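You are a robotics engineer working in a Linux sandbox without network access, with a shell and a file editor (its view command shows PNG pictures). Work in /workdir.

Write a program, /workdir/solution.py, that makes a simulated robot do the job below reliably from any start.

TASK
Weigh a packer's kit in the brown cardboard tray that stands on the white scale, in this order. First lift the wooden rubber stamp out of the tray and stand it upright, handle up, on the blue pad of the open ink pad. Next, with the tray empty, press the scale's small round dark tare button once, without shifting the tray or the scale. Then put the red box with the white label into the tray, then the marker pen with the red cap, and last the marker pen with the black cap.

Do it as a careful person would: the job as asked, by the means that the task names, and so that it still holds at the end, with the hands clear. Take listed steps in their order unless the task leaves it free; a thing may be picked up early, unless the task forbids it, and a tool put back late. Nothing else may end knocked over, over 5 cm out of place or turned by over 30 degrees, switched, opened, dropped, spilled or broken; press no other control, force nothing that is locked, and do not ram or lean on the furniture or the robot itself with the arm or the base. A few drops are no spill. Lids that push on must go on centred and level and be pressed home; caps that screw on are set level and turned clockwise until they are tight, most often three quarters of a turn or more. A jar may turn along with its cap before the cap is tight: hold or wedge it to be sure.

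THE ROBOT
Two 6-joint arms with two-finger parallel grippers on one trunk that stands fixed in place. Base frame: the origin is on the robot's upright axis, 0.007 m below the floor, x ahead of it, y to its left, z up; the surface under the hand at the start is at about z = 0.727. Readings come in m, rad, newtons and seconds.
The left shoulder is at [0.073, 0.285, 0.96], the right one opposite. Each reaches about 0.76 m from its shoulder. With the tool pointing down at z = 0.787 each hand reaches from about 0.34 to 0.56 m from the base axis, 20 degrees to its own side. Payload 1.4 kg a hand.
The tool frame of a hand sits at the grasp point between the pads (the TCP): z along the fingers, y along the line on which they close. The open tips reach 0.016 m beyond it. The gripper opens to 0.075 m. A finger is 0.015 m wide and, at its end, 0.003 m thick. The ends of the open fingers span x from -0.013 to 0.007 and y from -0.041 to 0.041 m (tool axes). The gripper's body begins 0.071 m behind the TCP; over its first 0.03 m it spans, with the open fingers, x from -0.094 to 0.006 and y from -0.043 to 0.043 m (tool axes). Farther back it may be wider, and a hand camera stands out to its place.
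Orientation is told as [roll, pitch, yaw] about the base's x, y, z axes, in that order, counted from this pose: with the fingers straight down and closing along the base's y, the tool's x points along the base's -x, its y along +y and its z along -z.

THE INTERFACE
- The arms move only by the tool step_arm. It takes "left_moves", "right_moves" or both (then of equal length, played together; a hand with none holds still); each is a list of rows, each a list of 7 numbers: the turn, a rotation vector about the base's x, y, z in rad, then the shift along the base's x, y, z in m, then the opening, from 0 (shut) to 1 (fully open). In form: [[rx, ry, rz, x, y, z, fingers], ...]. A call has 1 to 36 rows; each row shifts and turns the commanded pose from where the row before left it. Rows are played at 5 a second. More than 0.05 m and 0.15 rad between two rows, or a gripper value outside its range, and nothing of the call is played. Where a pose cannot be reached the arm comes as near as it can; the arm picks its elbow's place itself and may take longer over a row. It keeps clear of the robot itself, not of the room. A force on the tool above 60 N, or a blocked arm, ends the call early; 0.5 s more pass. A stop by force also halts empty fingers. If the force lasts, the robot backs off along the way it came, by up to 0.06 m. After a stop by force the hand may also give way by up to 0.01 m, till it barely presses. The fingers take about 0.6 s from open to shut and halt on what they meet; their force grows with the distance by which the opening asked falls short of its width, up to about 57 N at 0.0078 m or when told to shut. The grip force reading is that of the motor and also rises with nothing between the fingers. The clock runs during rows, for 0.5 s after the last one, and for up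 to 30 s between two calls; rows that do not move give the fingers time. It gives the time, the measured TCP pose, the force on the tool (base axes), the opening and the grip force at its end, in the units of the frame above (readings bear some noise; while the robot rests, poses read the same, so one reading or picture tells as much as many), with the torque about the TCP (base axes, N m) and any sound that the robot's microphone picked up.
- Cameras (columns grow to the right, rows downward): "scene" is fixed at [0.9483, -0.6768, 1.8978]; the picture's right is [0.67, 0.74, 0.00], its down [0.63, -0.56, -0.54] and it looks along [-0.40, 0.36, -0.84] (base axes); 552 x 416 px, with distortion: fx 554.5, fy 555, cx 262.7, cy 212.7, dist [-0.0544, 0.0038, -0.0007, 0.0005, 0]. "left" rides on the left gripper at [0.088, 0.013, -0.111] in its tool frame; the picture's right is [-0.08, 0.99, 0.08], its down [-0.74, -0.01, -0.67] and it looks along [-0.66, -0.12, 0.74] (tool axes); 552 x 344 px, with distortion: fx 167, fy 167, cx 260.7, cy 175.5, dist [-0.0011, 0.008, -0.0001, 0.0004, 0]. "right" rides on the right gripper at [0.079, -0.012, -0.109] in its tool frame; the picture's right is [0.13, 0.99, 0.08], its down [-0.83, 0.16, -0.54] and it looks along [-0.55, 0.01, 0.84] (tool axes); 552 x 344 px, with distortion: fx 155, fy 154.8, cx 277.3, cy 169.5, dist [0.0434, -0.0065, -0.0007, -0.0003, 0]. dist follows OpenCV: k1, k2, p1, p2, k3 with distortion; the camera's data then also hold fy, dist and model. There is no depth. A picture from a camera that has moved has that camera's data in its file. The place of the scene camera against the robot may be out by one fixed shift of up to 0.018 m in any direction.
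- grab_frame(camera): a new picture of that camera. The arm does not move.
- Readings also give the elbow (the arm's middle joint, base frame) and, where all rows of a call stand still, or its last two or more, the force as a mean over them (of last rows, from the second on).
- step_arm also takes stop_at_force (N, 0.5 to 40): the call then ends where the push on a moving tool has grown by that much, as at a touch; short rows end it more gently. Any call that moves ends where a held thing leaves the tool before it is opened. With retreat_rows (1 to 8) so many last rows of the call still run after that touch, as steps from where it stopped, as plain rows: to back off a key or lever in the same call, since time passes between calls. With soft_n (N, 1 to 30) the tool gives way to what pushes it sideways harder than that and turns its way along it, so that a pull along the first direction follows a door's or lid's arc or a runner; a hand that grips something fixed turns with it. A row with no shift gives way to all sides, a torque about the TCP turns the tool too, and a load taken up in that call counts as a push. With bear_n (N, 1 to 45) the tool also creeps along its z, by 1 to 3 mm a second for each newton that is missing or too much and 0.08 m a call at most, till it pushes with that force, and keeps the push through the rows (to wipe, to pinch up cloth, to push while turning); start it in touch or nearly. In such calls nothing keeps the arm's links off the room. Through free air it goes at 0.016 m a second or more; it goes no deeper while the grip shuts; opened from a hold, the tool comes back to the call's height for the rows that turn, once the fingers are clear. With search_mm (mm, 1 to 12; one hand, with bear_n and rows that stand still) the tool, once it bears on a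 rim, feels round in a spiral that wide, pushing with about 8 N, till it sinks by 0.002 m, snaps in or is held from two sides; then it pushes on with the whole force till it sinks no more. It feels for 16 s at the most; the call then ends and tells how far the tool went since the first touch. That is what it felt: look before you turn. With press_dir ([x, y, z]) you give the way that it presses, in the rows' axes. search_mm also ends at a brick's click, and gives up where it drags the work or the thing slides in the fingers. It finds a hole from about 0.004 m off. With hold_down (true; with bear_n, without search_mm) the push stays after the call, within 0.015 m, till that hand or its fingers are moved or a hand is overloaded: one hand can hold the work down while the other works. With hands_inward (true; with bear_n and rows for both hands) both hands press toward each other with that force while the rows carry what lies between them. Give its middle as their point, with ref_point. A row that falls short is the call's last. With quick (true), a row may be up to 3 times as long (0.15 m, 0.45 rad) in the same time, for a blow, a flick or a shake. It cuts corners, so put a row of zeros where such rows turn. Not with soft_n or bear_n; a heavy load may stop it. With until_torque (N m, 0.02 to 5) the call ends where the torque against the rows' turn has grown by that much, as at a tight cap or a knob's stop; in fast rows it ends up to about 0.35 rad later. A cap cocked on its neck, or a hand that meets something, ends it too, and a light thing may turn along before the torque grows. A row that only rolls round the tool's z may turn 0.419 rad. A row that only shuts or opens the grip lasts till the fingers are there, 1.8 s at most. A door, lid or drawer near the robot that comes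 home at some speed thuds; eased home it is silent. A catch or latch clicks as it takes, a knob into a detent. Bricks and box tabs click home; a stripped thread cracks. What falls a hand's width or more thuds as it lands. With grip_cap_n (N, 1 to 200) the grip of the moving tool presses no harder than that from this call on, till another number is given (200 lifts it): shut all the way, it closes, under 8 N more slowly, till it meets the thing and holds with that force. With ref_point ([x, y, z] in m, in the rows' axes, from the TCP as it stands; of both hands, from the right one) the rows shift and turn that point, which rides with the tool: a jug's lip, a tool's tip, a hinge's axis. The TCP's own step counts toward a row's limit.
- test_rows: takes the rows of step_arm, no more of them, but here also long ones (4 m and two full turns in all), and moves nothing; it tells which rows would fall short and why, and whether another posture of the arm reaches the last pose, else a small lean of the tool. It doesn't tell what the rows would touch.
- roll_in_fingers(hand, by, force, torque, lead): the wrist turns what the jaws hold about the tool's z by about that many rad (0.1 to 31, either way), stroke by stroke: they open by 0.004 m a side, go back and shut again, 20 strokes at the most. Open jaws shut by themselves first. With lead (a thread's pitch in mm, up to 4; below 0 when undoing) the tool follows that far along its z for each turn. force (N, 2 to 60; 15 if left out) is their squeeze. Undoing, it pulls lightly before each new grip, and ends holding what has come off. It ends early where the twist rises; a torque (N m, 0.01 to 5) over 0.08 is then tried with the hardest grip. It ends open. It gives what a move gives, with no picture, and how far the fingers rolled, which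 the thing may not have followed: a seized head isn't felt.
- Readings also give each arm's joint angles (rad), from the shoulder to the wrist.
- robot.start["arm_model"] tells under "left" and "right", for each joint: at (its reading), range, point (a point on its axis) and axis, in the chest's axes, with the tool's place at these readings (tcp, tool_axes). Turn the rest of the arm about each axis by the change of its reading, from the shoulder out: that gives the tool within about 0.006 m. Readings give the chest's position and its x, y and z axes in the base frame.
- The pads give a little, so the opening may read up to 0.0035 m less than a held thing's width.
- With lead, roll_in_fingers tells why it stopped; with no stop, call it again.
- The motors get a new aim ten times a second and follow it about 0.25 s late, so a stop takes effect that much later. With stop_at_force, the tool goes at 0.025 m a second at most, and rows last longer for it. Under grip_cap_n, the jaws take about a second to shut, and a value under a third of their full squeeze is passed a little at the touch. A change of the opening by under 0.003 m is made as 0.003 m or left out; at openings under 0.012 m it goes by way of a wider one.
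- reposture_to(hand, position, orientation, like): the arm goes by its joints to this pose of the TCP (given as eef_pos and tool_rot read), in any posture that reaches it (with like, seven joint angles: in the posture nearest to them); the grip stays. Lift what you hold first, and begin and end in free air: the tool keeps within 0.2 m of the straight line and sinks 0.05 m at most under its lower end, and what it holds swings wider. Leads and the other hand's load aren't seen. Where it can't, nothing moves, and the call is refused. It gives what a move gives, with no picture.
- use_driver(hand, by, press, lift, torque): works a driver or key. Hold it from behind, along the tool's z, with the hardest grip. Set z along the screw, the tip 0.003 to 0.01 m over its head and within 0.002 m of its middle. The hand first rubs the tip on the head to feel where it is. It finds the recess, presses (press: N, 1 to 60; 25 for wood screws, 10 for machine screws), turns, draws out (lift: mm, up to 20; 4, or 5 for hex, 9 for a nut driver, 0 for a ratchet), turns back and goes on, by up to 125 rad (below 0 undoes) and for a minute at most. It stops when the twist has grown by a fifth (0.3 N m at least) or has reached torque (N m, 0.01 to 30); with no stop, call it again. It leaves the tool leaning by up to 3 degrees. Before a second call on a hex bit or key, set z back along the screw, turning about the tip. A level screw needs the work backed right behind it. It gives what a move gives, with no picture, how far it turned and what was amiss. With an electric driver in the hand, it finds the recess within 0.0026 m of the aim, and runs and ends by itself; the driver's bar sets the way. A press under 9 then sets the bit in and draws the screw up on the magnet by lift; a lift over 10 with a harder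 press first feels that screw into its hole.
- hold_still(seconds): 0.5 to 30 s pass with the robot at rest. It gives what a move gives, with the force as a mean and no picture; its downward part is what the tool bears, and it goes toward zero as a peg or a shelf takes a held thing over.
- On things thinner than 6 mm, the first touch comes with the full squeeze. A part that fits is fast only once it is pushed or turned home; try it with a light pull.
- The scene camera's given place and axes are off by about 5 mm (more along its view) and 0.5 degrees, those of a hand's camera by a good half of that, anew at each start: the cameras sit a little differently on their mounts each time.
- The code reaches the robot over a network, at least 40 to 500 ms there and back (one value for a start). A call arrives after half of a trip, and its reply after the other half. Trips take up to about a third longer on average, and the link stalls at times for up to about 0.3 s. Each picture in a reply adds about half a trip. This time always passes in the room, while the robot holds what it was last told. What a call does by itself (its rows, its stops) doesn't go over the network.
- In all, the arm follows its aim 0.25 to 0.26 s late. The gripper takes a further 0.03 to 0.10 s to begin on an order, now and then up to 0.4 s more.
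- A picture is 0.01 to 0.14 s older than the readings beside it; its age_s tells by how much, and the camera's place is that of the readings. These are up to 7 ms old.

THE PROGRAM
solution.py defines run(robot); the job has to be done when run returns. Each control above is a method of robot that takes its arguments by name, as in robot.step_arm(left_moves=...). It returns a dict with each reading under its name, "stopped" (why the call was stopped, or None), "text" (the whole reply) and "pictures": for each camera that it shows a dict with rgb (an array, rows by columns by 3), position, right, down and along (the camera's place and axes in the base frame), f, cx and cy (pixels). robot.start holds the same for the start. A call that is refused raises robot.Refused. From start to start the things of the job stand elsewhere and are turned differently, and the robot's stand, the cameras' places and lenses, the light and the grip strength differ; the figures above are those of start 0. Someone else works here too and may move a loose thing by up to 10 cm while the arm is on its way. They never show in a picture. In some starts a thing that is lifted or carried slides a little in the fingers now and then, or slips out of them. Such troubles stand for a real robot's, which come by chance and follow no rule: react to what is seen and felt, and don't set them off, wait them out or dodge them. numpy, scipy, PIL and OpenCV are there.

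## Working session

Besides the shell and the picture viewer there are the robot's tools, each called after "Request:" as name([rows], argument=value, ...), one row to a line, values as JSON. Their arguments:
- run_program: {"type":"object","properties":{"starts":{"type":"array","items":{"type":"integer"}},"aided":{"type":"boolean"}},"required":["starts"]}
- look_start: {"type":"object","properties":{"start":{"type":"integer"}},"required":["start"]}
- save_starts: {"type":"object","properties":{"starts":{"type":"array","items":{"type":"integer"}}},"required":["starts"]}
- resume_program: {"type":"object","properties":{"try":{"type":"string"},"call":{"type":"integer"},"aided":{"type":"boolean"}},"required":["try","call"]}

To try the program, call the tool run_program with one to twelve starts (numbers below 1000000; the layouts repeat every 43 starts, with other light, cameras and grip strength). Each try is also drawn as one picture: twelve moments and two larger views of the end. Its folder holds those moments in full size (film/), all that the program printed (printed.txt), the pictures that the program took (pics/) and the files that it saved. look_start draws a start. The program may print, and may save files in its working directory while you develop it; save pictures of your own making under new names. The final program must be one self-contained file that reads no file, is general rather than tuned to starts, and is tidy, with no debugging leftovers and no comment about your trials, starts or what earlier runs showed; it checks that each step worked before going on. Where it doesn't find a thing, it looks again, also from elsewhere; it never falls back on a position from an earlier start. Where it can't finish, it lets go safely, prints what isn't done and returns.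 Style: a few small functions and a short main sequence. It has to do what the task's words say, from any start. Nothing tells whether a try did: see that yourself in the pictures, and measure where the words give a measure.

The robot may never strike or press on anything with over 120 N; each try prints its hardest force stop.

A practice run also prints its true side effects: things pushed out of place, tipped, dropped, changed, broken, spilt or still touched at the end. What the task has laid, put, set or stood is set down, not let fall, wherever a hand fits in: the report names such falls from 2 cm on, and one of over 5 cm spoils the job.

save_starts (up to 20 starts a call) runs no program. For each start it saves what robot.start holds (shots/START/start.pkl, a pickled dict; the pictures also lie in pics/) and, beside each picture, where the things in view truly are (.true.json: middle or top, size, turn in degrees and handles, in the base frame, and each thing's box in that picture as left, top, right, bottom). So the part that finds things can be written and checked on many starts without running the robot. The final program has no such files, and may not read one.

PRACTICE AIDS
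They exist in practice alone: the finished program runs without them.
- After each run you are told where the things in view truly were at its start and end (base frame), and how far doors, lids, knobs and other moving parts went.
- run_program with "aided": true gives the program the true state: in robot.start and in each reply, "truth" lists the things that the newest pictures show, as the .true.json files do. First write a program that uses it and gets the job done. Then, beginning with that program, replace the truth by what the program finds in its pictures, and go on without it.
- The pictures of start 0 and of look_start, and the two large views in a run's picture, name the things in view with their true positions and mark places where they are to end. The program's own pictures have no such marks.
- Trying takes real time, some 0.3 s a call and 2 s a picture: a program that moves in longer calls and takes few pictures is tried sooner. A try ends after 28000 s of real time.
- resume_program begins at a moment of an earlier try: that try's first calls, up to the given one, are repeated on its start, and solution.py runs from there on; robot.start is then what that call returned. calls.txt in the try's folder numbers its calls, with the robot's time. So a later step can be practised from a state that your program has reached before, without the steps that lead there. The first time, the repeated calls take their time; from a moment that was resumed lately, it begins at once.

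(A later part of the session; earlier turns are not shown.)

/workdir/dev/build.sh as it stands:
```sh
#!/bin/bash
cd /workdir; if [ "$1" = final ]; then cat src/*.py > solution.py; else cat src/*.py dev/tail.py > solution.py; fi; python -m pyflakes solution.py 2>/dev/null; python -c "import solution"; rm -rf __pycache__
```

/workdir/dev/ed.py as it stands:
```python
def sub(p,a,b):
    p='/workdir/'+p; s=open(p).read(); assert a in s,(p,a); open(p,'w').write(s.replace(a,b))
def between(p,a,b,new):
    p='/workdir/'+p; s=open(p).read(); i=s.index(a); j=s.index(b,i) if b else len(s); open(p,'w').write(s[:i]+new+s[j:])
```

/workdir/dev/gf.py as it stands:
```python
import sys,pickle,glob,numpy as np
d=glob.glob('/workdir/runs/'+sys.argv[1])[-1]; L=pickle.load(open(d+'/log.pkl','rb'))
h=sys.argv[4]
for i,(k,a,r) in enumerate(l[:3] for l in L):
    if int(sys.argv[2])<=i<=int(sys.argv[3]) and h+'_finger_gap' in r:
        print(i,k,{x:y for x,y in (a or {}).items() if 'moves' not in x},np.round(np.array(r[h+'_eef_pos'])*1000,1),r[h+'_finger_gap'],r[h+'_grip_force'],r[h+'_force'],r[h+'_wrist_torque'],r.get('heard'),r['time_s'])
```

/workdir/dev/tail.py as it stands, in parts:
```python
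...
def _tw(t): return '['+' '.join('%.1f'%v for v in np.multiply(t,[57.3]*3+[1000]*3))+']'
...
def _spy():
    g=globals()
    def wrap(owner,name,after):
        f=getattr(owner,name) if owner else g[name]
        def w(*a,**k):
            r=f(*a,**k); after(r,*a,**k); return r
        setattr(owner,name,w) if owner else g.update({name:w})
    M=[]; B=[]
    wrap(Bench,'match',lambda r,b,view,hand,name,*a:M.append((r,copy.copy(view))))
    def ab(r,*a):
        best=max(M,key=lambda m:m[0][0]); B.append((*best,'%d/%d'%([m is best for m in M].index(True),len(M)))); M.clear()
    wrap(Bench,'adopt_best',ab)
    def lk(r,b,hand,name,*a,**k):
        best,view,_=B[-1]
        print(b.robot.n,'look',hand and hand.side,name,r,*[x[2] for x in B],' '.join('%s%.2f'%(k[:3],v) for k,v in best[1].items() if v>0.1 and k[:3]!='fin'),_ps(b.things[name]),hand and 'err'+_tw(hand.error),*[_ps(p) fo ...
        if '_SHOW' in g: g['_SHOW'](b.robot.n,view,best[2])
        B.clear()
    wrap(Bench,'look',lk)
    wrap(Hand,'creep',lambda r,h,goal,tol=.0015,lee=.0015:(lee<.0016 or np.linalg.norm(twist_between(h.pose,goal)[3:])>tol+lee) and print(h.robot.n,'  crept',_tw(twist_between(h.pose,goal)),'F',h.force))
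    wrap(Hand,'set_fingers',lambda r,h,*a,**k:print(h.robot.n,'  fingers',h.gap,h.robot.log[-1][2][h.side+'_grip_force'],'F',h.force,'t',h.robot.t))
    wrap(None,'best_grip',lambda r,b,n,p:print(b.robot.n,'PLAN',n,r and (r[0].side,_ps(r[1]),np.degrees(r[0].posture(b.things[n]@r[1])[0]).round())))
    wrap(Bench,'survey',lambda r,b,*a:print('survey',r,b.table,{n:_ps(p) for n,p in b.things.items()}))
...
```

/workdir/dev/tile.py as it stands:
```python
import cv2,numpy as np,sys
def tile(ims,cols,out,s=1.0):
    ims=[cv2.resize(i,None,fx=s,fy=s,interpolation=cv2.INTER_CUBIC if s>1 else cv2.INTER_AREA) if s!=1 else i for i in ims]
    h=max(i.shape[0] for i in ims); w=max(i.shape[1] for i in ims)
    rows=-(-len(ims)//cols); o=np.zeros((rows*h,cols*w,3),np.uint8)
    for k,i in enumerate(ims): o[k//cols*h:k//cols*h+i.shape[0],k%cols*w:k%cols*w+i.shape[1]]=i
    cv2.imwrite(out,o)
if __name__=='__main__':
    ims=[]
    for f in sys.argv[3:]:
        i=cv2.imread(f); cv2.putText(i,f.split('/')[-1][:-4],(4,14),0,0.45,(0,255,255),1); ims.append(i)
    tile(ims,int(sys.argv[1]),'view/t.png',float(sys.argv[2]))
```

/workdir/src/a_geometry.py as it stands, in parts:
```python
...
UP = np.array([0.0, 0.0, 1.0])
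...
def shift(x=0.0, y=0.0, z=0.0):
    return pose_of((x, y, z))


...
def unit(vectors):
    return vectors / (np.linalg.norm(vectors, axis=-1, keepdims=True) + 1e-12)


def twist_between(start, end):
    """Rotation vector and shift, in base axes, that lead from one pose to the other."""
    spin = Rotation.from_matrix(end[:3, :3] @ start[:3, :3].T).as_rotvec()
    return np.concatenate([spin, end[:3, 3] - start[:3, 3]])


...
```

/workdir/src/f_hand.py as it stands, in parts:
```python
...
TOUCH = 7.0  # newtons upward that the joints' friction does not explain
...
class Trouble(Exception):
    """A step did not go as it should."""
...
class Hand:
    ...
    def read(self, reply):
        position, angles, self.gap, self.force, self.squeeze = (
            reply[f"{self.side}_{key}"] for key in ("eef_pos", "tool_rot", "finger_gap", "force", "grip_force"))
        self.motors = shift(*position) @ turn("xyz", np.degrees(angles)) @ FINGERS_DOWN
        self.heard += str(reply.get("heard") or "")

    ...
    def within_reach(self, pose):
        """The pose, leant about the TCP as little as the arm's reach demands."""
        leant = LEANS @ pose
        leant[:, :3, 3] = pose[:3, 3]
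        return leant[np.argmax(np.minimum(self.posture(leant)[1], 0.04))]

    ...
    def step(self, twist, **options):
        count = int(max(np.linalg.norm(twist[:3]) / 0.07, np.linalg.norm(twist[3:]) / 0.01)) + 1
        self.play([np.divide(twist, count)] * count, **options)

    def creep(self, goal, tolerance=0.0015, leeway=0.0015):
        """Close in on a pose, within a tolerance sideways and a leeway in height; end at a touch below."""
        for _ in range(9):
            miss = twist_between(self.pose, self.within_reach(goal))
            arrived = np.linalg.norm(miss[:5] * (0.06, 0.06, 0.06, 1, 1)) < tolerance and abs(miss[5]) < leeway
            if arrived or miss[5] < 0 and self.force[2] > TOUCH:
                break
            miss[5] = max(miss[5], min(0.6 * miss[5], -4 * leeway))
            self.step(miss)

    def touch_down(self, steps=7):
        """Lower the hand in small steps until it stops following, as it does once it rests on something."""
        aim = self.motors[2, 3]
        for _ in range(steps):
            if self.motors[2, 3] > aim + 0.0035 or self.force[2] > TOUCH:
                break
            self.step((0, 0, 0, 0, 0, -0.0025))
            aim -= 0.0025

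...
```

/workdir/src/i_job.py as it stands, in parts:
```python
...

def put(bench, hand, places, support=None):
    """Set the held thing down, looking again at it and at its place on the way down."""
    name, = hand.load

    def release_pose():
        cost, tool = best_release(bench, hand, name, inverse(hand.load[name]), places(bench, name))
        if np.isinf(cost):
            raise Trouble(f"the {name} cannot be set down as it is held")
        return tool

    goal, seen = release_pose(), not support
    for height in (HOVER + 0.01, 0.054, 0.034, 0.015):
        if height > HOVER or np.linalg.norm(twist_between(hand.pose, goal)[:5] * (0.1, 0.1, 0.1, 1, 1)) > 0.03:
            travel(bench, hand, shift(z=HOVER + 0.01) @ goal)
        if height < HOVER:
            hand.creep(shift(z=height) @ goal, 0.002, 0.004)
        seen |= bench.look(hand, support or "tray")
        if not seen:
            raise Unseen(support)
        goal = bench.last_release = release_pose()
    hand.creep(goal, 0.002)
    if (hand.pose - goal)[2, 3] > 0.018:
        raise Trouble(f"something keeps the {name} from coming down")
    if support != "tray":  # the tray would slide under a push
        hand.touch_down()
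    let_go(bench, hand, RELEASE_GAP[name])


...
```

```bash
cd /workdir/dev; cat p1.py; export OMP_NUM_THREADS=1 OPENBLAS_NUM_THREADS=1; python gf.py 047_start24 88 116 right | awk '{for(i=1;i<=NF;i++) if ($i ~ /^0\.0[67][0-9]+$/) printf "%s:%s ", $i, $(i+1)}'; echo; timeout 500 python p1.py 12 13
```

```text
from lib1 import *
import time,types
from multiprocessing import Pool
class Stop(Exception): pass
def one(i):
    s,T=shot(i); b=Bench(types.SimpleNamespace(start=s)); b.things=true_things(T); b.table=T['box']['foot_top_z'][0]
    b.things['tray']=b.things['scale'].copy(); b.known_top=ConvexHull([p[:2,3] for p in b.things.values()]).equations
    for n in ('red pen','black pen'): b.things[n][2,3]=b.table+.009
    t0=time.time()
    def d(n,depth=0):
        pl=GOALS[n][0](b,n); tb=places_on_table(b,n)
        try: r=best_grip(b,n,pl+tb)
        except Trouble: r=None
        if r is None or depth>2: return f'{n[:3]} NONE|'
        via=np.isinf(best_release(b,r[0],n,r[1],pl)[0])
        if via: pl=tb
        h,g=r; c2,tool=best_release(b,h,n,g,pl); p=tool@inverse(g); r1=h.posture(b.things[n]@g)[1]; q=inverse(b.things['tray'])@p
        o='%s %s %.0f r%.2f'%(n[:3],h.side[0],c2,r1)
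        if 'pen' in n: o+=' h%.0f t%.0f x%.0f s%.0f'%(q[2,3]*1000-13,np.degrees(q[2,0]),g[0,3]*1000,np.degrees(np.arcsin(abs(g[2,1]))))
        if n=='box': o+=' y%.0f t%.0f p%.0f'%(q[1,3]*1000,np.degrees(q[2,0]),-np.degrees(np.arcsin(g[2,0])))
        b.things[n]=settled(n,p,without(b.things,n),b.table)
        return o+' VIA '+d(n,depth+1) if via else o+'|'
    o=d('stamp')
    def tr(b,h,goal): raise Stop('c%.0f '%(1000*clearance(carried(shift(z=-HOVER-.022)@goal,hand_skin(0)),{'tray':b.things['tray']}))+h.side[0]+str(Rotation.from_matrix((inverse(b.things['scale'])@goal@FINGERS_DOWN)[:3,:3]).as_euler('ZYX',degrees=True).round().astype(int)))
    sys.modules['lib1'].travel=tr
    try: press_tare(b)
    except Exception as e: o+=str(e)
    return ' '.join([str(i),o,d('box'),d('red pen'),d('black pen'),'%.0fs'%(time.time()-t0)])
for l in Pool(2).imap(one,range(int(sys.argv[1]),int(sys.argv[2]))): print(l)
0.0695:1.2 0.0695:1.7 0.0695:1.9 0.0695:0.4 0.0695:1.5 0.0695:1.9 0.0692:2.1 0.0692:1.4 0.0692:1.7 0.0692:1.6 0.0692:1.3 0.0695:2.1 0.0695:2.1 0.0695:1.6 0.0695:1.8 0.0695:1.6 0.0695:2.6 0.075:0.1 0.075:0.1 0.075:0.0 0.075:0.0 0.075:0.0 0.075:0.1 
12 sta r 1 r0.87|c22 r[0 0 0] box r 1 r0.54 y15 t0 p20| red r 3 r0.62 h15 t0 x2 s6| bla l 7 r0.28 h21 t0 x-6 s12| 13s
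```

```bash
cd /workdir/dev; export OMP_NUM_THREADS=1 OPENBLAS_NUM_THREADS=1; timeout 570 python p1.py 0 43 > /tmp/p1.txt; sed -E 's/ sta.*\] box/ box/; s/ r0\.[0-9]+| r1\.[0-9]+//g; s/ t-?0 / /g' /tmp/p1.txt
```

```text
0 box r 1 y15 p-0| red r 2 h12 x0 s12| bla r 4 h18 x-1 s30| 12s
1 box r 1 y15 p-0| red r 2 h12 x-4 s6| bla l 3 h18 x0 s0| 16s
2 box r 1 y15 p-0| red r 3 h12 x3 s12| bla l 3 h18 x0 s0| 20s
3 box r 1 y15 p-0| red r 2 h12 x-1 s6| bla l 3 h18 x0 s6| 16s
4 box r 1 y15 p-0| red r 2 h9 x1 s12| bla l 3 h18 x26 s6| 13s
5 box r 1 y15 p-0| red r 3 h12 x1 s6| bla l 3 h18 x-4 s6| 15s
6 box r 1 y15 p-0| red r 4 h12 x0 s18| bla l 5 h21 x6 s12| 12s
7 box r 1 y15 p-0| red r 2 h12 x-4 s6| bla l 3 h18 x0 s12| 11s
8 box r 1 y15 p15| red r 2 h9 x1 s12| bla l 3 h18 x-5 s6| 12s
9 box r 1 y15 p-0| red r 3 h12 x4 s12| bla r 3 h18 x0 s12| 19s
10 box r 2 y15 p35| red r 4 h18 x6 s6| bla l 4 h18 x16 s24| 17s
11 box r 2 y12 p-15| red r 3 h18 x-4 s6| bla r 4 h18 x1 s6| 35s
12 box r 1 y15 p20| red r 3 h15 x2 s6| bla l 7 h21 x-6 s12| 12s
13 box r 1 y15 p-0| red r 4 h15 x2 s6| bla l 5 h21 x1 s30| 10s
14 box l 1 y15 p-0| red l 2 h9 x-16 s12| bla l 4 h18 x-1 s18| 11s
15 box l 2 y15 p35| red r 2 h12 x1 s6| bla NONE| 10s
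16 box r 3 y12 p-20| red r 3 h18 x1 s6| bla l 3 h18 x1 s6| 23s
17 box r 1 y15 p-0| red r 2 h12 x0 s6| bla r 3 h18 x-0 s12| 10s
18 box r 1 y15 p-0| red r 2 h15 x-3 s6| bla l 3 h18 x-3 s6| 17s
19 box r 1 y15 p15| red r 4 h15 x3 s6| bla l 6 h18 x-34 s18| 12s
20 box r 1 y15 p-0| red r 2 h12 x-1 s6| bla l 3 h18 x0 s6| 11s
21 box r 1 y15 p-0| red r 2 h12 x-4 s6| bla l 4 h18 x2 s12| 12s
22 box r 1 y15 p20| red r 3 h15 x3 s6| bla l 4 h18 x22 s24| 11s
23 box r 1 y15 p-0| red r 2 h12 x-1 s6| bla l 3 h18 x-2 s6| 11s
24 box r 1 y15 p10| red r 2 h12 x1 s6| bla l 3 h18 x-5 s6| 12s
25 box r 2 y15 p25| red r 3 h12 x-2 s12| bla l 3 h18 x-2 s12| 17s
26 box l 1 y15 p-0| red r 3 h12 x2 s12| bla l 3 h18 x4 s6| 19s
27 box r 1 y15 p-0| red r 3 h9 x-4 s12| bla r 3 h18 x0 s18| 7s
28 box r 2 y15 p-10| red r 6 h15 x26 s12| bla l 5 h18 x46 s6| 5s
29 box r 1 y15 p10| red r 4 h15 x19 s12| bla l 3 h18 x2 s12| 14s
30 box r 3 y15 p35| red r 4 h9 t8 x46 s18| bla l 4 h18 x-6 s18| 6s
31 box r 1 y15 p-0| red r 2 h15 x2 s6| bla r 3 h18 x-4 s12| 12s
32 box r 2 y15 p20| red r 3 h15 x-3 s18| bla l 3 h18 x-2 s0| 11s
33 box r 1 y15 p20| red r 3 h15 x1 s0| bla l 8 h21 x-45 s6| 9s
34 box r 1 y15 p-0| red r 3 h12 x23 s18| bla r 5 h18 x-45 s24| 14s
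35 box r 2 y15 p25| red r 5 h12 t-8 x-45 s36| bla l 5 h18 x20 s24| 10s
36 box r 1 y15 p-0| red r 2 h9 x1 s12| bla l 5 h21 x-45 s24| 14s
37 box r 1 y15 p-0| red r 2 h12 x1 s6| bla l 3 h18 x-4 s0| 12s
38 box l 1 y-15 p25| red r 4 h18 x2 s6| bla l 3 h18 x1 s12| 25s
39 box r 1 y15 p25| red r 3 h9 x-1 s12| bla l 3 h18 x6 s6| 11s
40 box r 1 y15 p-0| red r 2 h15 x2 s6| bla l 6 h18 x-18 s12| 13s
41 box r 1 y15 p-0| red r 2 h9 x-4 s12| bla r 4 h18 x-0 s18| 15s
42 box r 1 y15 p-0| red r 2 h12 x-4 s6| bla r 3 h18 x-2 s6| 14s
```

```bash
cd /workdir; export OMP_NUM_THREADS=1 OPENBLAS_NUM_THREADS=1; python dev/gf.py 047_start98 176 194 left | cut -c1-110; python dev/replay.py 047_start98 178 194 >/dev/null
```

```text
177 step_arm {} [575.  -91.4 825.5] 0.0158 18.7 [1.5, -0.5, 2.5] [0.04, 0.05, 0.07] None 375.1
179 step_arm {} [577.1 -92.1 822.9] 0.0158 19.1 [-7.8, 3.8, 2.0] [0.0, 0.05, 0.03] None 380.9
180 step_arm {} [578.1 -91.4 820.5] 0.0158 18.9 [5.7, -3.8, 3.5] [-0.1, 0.12, 0.01] None 382.1
181 step_arm {} [577.4 -90.9 817.6] 0.0158 19.2 [-11.3, 5.5, 3.6] [-0.23, 0.04, 0.07] None 383.2
182 step_arm {} [577.  -90.1 817.1] 0.0158 18.9 [-5.0, 2.0, 3.7] [-0.27, 0.03, -0.05] None 384.2
183 step_arm {} [577.4 -89.1 815.3] 0.0158 19.7 [0.1, -0.4, 4.4] [-0.27, 0.05, -0.06] None 385.2
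184 step_arm {} [577.8 -89.1 811.6] 0.016 19.8 [2.6, -2.8, 4.3] [-0.26, 0.08, 0.0] None 386.2
185 step_arm {} [575.6 -88.1 808. ] 0.016 20.6 [-3.2, 2.4, 3.8] [-0.34, 0.09, 0.03] None 387.3
186 step_arm {} [572.2 -82.3 800.4] 0.023 0.1 [-3.7, 1.2, 4.3] [-0.04, 0.01, -0.05] None 389.1
187 hold_still {'seconds': 0.5} [572.2 -82.2 800.3] 0.023 0.0 [-2.5, 2.0, 4.6] [-0.05, 0.05, -0.03] None 390.2
188 step_arm {} [568.6 -79.4 800.4] 0.023 0.1 [7.8, -3.1, 1.2] [-0.03, -0.01, -0.04] None 391.4
189 step_arm {} [565.4 -75.4 802.7] 0.023 0.0 [-4.6, 2.1, 0.3] [-0.03, -0.01, -0.07] None 392.7
190 step_arm {} [571.5 -80.9 811.3] 0.023 0.0 [-0.1, -0.4, 0.3] [0.06, 0.09, 0.02] None 393.9
191 step_arm {} [571.8 -81.4 820.4] 0.023 0.1 [-0.9, -0.1, -2.7] [0.03, 0.0, 0.01] None 395.1
192 step_arm {} [572.6 -82.8 827.8] 0.023 0.0 [6.5, -3.6, -1.3] [0.05, 0.08, 0.02] None 396.1
193 step_arm {} [573.7 -83.2 866.8] 0.023 0.1 [4.0, -3.7, -0.4] [-0.01, -0.01, 0.0] None 397.8
```

View /workdir/view/t.png

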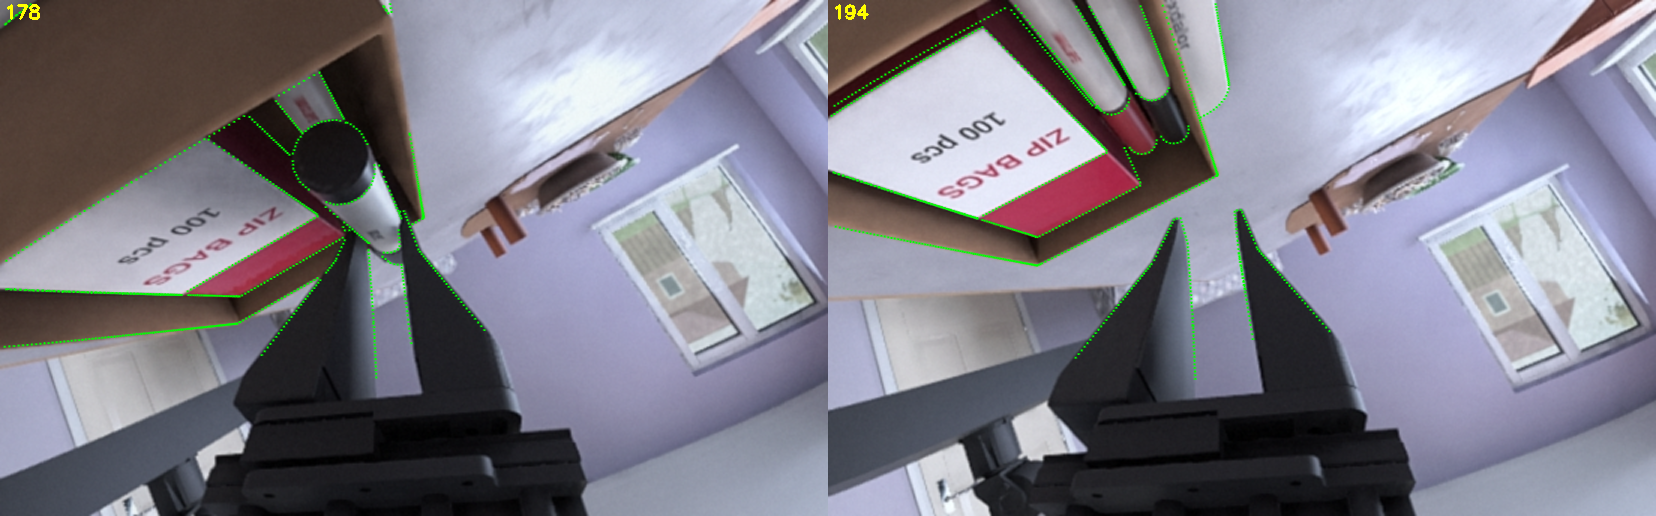

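```bash
cd /workdir; cat > dev/rel.py <<'E'
import pickle,glob,numpy as np,sys
for d in sorted(sum([glob.glob('/workdir/runs/'+a) for a in sys.argv[1:]],[])):
    L=[l[:3] for l in pickle.load(open(d+'/log.pkl','rb'))]; out=[]
    for i,(k,a,r) in enumerate(L):
        for h in ('left','right'):
            if a and h+'_moves' in a and i>3 and h+'_grip_force' in L[i-1][2] and L[i-1][0]=='step_arm' and h+'_moves' in L[i-1][1]:
                p=L[i-1][2]
                if a[h+'_moves'][0][6]>L[i-1][1][h+'_moves'][0][6] and p[h+'_finger_gap']>0.008 and not np.any(np.array(a[h+'_moves'])[:,:6]):
                    j=i-1
                    while L[j][0]=='step_arm': j-=1
                    jump=(np.array(r[h+'_eef_pos'])-p[h+'_eef_pos'])*1000
                    g=p[h+'_finger_gap']; n='box' if g>.06 else 'sta' if g>.025 else 'pen'
                    if n!='sta': out.append('%s%d/%.0f,%.0f'%(n[0],i-1-j,np.hypot(*jump[:2]),-jump[2]+.01))
    print(d[14:].replace('_start',':'),*out,end=' | ')
E
python dev/rel.py '028*' '029*' '030*' '034*' '047*'
```

```text
028:101 b2/0,-0 p2/0,1 p2/1,1 | 028:15 b2/0,0 p2/0,-0 p2/1,0 | 028:58 b8/2,2 p7/1,-1 p6/3,-4 | 029:1 b2/1,1 p2/1,1 p2/1,-0 | 029:11 b6/0,0 p3/0,1 p3/2,-0 | 029:14 b2/0,0 p2/1,-0 p7/3,-0 | 029:17 b3/1,1 p2/0,-0 p3/0,0 | 029:18 b2/0,-0 p2/0,1 p1/1,-1 | 029:20 b3/1,1 p2/1,1 p2/1,-0 | 029:21 b2/0,0 p3/0,1 p7/6,2 | 029:22 b2/0,1 p3/1,-2 p3/2,-2 | 029:23 b2/1,-1 p2/0,0 p3/0,0 | 029:4 b2/1,0 p4/1,1 p3/0,-0 | 029:7 b2/1,1 p2/2,-0 p2/1,0 | 029:9 b2/0,0 p2/0,1 p3/1,-0 | 030:24 b6/2,-0 b9/0,0 p3/1,0 p2/0,0 | 030:25 b3/1,-0 p2/1,-1 p3/0,0 | 030:26 b3/0,-0 p1/0,0 p2/0,0 | 030:27 b2/0,0 p2/1,0 p2/0,0 | 030:29 b2/1,0 p4/1,-0 p3/1,2 | 030:31 b2/1,0 p3/1,-0 p2/0,-0 | 030:32 b2/1,0 p5/4,9 p2/1,-0 | 030:37 b3/1,1 p3/0,1 p2/0,0 | 030:38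 b2/0,0 p6/0,-1 p3/2,0 | 030:39 b3/2,0 p3/1,-0 p2/0,-0 | 030:40 b2/0,0 p2/0,0 p2/2,-1 | 030:41 b2/1,0 p2/1,1 p3/0,0 | 034:100 b2/1,1 p5/0,-0 p3/0,0 | 034:116 b2/3,1 p2/1,-1 p6/0,-0 | 034:128 b2/1,0 p2/0,0 p3/0,-0 | 034:86 b2/1,0 p3/2,-1 p7/2,-2 | 034:88 b2/0,1 p3/2,-0 p2/1,1 | 034:89 | 034:91 b3/1,-0 p2/0,-0 p2/0,0 | 034:92 b3/0,0 p2/1,0 p3/0,-2 | 034:94 b2/1,0 p6/1,-0 p2/0,0 | 034:96 b4/0,0 p2/2,-2 p2/2,-1 | 034:98 b5/0,0 b6/1,-0 b5/0,-0 b3/1,-0 p4/0,3 p9/1,-1 | 034:99 b2/1,-0 p2/1,0 p3/0,-1 | 047:2 b2/0,0 p3/0,0 p2/1,1 | 047:24 b2/1,0 p4/0,-0 p2/2,-1 | 047:31 b3/2,0 p3/2,-0 p2/0,0 | 047:89 b2/0,-0 p2/1,1 p3/0,1 | 047:98 b3/0,-0 p2/1,1 p7/7,8 | 
```

```bash
cd /workdir; python - <<'E'
s=open('dev/rel.py').read()
s=s.replace("if n!='sta': out.append('%s%d/%.0f,%.0f'%(n[0],i-1-j,np.hypot(*jump[:2]),-jump[2]+.01))",
"""z0=L[j-1][2][h+'_eef_pos'][2]; cmd=np.cumsum([np.array(L[m][1][h+'_moves'])[:,5].sum() for m in range(j+1,i)]); got=np.array([L[m][2][h+'_eef_pos'][2]-z0 for m in range(j+1,i)]); lag=(got-cmd)*1000
                    A.append((round(lag.max(),1),n,d[14:],lag.round().astype(int).tolist(),jump.round().tolist()))""").replace("    print(d[14:].replace('_start',':'),*out,end=' | ')","A.sort(reverse=True)\nfor a in A[:16]: print(*a)\nprint(np.percentile([a[0] for a in A],[10,50,80,90]))").replace("for d in sorted","A=[]\nfor d in sorted").replace("A.sort(","A=[a for a in A if a[1]!='sta']; A.sort(")
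open('dev/rel2.py','w').write(s)
E
python dev/rel2.py '028*' '029*' '030*' '034*' '047*'
```

```text
46.8 pen 030_start32 [21, 27, 35, 41, 47] [-3.0, -2.0, -9.0]
43.7 pen 034_start98 [19, 26, 32, 41, 44, 34, 26, 20, 5] [0.0, -1.0, 1.0]
34.2 pen 047_start98 [8, 17, 22, 27, 31, 33, 34] [-3.0, 6.0, -8.0]
19.3 pen 029_start22 [19, 19, 19] [2.0, -1.0, 2.0]
15.3 pen 030_start29 [13, 14, 15, 15] [1.0, 0.0, 0.0]
15.2 pen 034_start94 [15, 13] [-0.0, 0.0, 0.0]
15.2 pen 029_start4 [14, 15, 11, 7] [0.0, 1.0, -1.0]
14.4 pen 034_start94 [12, 13, 14, 6, 0, -1] [1.0, 0.0, 0.0]
14.4 pen 029_start14 [-2, 4, 13, 14, 13, 9, 8] [3.0, 1.0, 1.0]
14.0 box 030_start24 [1, 14, 11, 4, 2, 13, 9, 10, 5] [0.0, -0.0, 0.0]
13.3 box 047_start98 [9, 13, 13] [0.0, 0.0, 0.0]
13.0 pen 029_start23 [13, 6, -1] [-0.0, 0.0, -0.0]
13.0 box 047_start24 [13, 11] [-0.0, -1.0, -0.0]
12.7 pen 028_start15 [0, 13] [-1.0, 1.0, -0.0]
10.6 pen 034_start116 [4, 6, 10, 11, 10, 9] [-0.0, -0.0, 0.0]
10.3 pen 034_start86 [7, 10, 9, 0, -6, -11, -11] [1.0, -2.0, 2.0]
[-1.56  1.1   5.78 12.28]
```

```bash
cd /workdir; python - <<'E'
s=open('dev/rel2.py').read()
s=s.replace("jump.round().tolist()))","jump.round().tolist(),h,j,[(L[m][2][h+'_force'][2],L[m][2][h+'_wrist_torque'][:2]) for m in [j-1,*range(j+1,i)]]))").replace("for a in A[:16]: print(*a)","for a in A[:4]+[a for a in A if a[2]=='029_start21' and len(a[3])==7]: print(*a)")
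exec(s.replace('sys.argv[1:]',"['029*','030*','034*','047*']"))
E
grep -n 'PLAN red' -A12 runs/030_start32/trace.txt | cut -c1-190
```

```text
46.8 pen 030_start32 [21, 27, 35, 41, 47] [-3.0, -2.0, -9.0] right 119 [(-0.9, [0.0, 0.02]), (1.1, [0.0, -0.04]), (3.4, [0.02, -0.07]), (5.2, [-0.15, 0.06]), (5.3, [-0.05, 0.08]), (7.1, [-0.11, 0.12])]
43.7 pen 034_start98 [19, 26, 32, 41, 44, 34, 26, 20, 5] [0.0, -1.0, 1.0] left 291 [(-0.6, [0.03, 0.07]), (1.9, [-0.09, -0.01]), (2.8, [-0.07, 0.12]), (2.5, [-0.09, 0.08]), (4.7, [-0.17, 0.14]), (4.6, [-0.27, 0.06]), (4.4, [-0.03, 0.03]), (3.4, [0.03, -0.05]), (2.4, [0.06, -0.05]), (-0.6, [0.18, 0.06])]
34.2 pen 047_start98 [8, 17, 22, 27, 31, 33, 34] [-3.0, 6.0, -8.0] left 178 [(2.5, [0.04, 0.05]), (2.0, [0.0, 0.05]), (3.5, [-0.1, 0.12]), (3.6, [-0.23, 0.04]), (3.7, [-0.27, 0.03]), (4.4, [-0.27, 0.05]), (4.3, [-0.26, 0.08]), (3.8, [-0.34, 0.09])]
19.3 pen 029_start22 [19, 19, 19] [2.0, -1.0, 2.0] left 159 [(-3.1, [-0.02, -0.07]), (1.3, [-0.09, -0.02]), (1.3, [0.03, 0.04]), (2.4, [0.01, 0.06])]
8.4 pen 029_start21 [-10, 4, 4, 7, 8, 8, 7] [-5.0, 3.0, -2.0] left 158 [(1.4, [0.05, 0.04]), (0.1, [0.04, 0.0]), (3.3, [0.21, 0.03]), (2.7, [0.14, -0.02]), (3.4, [0.31, -0.01]), (2.7, [0.24, -0.1]), (1.6, [0.19, -0.12]), (2.1, [0.22, -0.17])]
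[-1.27  1.2   5.98 12.28]
34:89 PLAN red pen ('right', '(-6 4 11|-163 41 -156)', array([ 9., 34., 35., 66.]))
35-91 look right red pen True 0/1 tra0.80 red0.94 bla0.83 sca0.96 sta0.77 (676 -133 731|73 0 0) err[1.1 1.3 -1.8 -2.9 -8.4 10.1]
36-94 look right red pen True 0/1 tra0.78 red0.95 sca0.86 sta0.22 (664 -134 731|72 0 0) err[1.9 1.0 -3.4 -13.2 -6.9 6.9]
37-98   crept [0.1 -0.0 0.2 -0.7 0.7 1.3] F [1.3, 0.1, -0.6]
38-104   fingers 0.0157 16.1 F [-4.0, -0.9, 2.1] t 183.0
39-107 look right tray True 0/1 tra0.84 ink0.19 bla0.94 sca0.96 sta0.72 box0.88 red0.90 (425 89 740|104 -0 0) err[0.1 1.3 -2.2 -2.7 -9.2 10.6] (6 -0 9|180 -44 -161)
40-110 look right tray True 4/5 tra0.79 bla0.90 sca0.94 sta0.57 box0.86 red0.87 (424 89 740|105 -0 0) err[-0.5 1.0 -2.4 -2.1 -10.3 9.2] (6 -0 9|180 -44 -161)
41-113 look right tray True 4/5 tra0.72 bla0.94 sca0.76 sta0.59 box0.91 red0.87 (425 89 740|105 -0 0) err[-0.4 1.2 -2.1 -2.5 -10.3 8.9] (6 -0 9|180 -44 -161)
42-119 look right tray True 4/5 tra0.79 bla0.95 sca0.91 sta0.27 box0.91 red0.33 (427 89 740|104 -0 -0) err[-0.3 1.4 -1.8 -1.2 -12.1 7.9] (6 -0 9|180 -44 -161)
43-124   crept [-0.7 0.7 -0.2 -2.9 -2.4 -10.3] F [-1.4, -2.0, 7.1]
44-126   fingers 0.0227 0.0 F [-5.2, -3.9, 5.7] t 218.2
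45-132 look right red pen True 0/1 tra0.69 bla0.92 sca0.90 sta0.42 box0.93 red0.85 (463 98 754|106 1 0) err[-0.5 1.2 -1.5 1.9 -8.8 7.8]
46-132 PLAN black pen ('left', '(-2 1 10|-177 30 -173)', array([-3., 30.,  4., 18.]))
```

```bash
cd /workdir/dev; cat > /tmp/e.py <<'E'
from ed import *
sub('src/f_hand.py','''        position, angles, self.gap, self.force, self.squeeze = (
            reply[f"{self.side}_{key}"] for key in ("eef_pos", "tool_rot", "finger_gap", "force", "grip_force"))''','''        keys = "eef_pos", "tool_rot", "finger_gap", "grip_force", "force", "wrist_torque"
        position, angles, self.gap, self.squeeze, self.force, self.torque = (reply[f"{self.side}_{k}"] for k in keys)''')
between('src/f_hand.py','    def creep(','    def touch_down','''    def creep(self, goal, tolerance=0.0015, leeway=0.0015, lag=np.inf):
        """Close in on a pose, within a tolerance sideways and a leeway in height.

        False if something stops the hand from below: it is felt, or the hand lags so far behind its steps.
        """
        aim = self.motors[2, 3]
        for _ in range(9):
            miss = twist_between(self.pose, self.within_reach(goal))
            if np.linalg.norm(miss[:5] * (0.06, 0.06, 0.06, 1, 1)) < tolerance and abs(miss[5]) < leeway:
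                break
            if miss[5] < 0 and (self.force[2] > TOUCH or self.motors[2, 3] > aim + lag):
                return False
            miss[5] = max(miss[5], min(0.6 * miss[5], -4 * leeway))
            self.step(miss)
            aim += miss[5]
        return True

''')
sub('src/i_job.py','''def put(bench''','''def lower_into_tray(hand, goal):
    """The tray slides under a push: where load or finger catches on its rim, lift and shift away from that side."""
    for _ in range(2):
        torque = hand.torque
        if hand.creep(goal, 0.002, lag=0.012) or (hand.pose - goal)[2, 3] < 0.004:
            return
        goal = shift(*0.004 * unit(np.cross(np.subtract(hand.torque, torque), UP))) @ goal
        hand.creep(shift(z=0.02) @ goal, 0.002, 0.004)
    hand.creep(goal, 0.002, lag=0.02)


def put(bench''')
sub('src/i_job.py','''    hand.creep(goal, 0.002)
    if (hand.pose - goal)[2, 3] > 0.018:
        raise Trouble(f"something keeps the {name} from coming down")
    if support != "tray":  # the tray would slide under a push
        hand.touch_down()
''','''    if support == "tray":
        lower_into_tray(hand, goal)
    elif hand.creep(goal, 0.002):
        hand.touch_down()
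    if (hand.pose - goal)[2, 3] > 0.018:
        raise Trouble(f"something keeps the {name} from coming down")
''')
sub('dev/tail.py',"lambda r,h,goal,tol=.0015,lee=.0015:(lee<.0016","lambda r,h,goal,tol=.0015,lee=.0015,lag=0:(not r and lag and print('STALL',h.robot.n,_tw(twist_between(h.pose,goal)),h.torque,h.force[2])) or (lee<.0016")
E
PYTHONPATH=. python /tmp/e.py; cd ..; dev/build.sh; rm -rf /tmp/src_048; cp -r src /tmp/src_048
```

```text
(no output)
```

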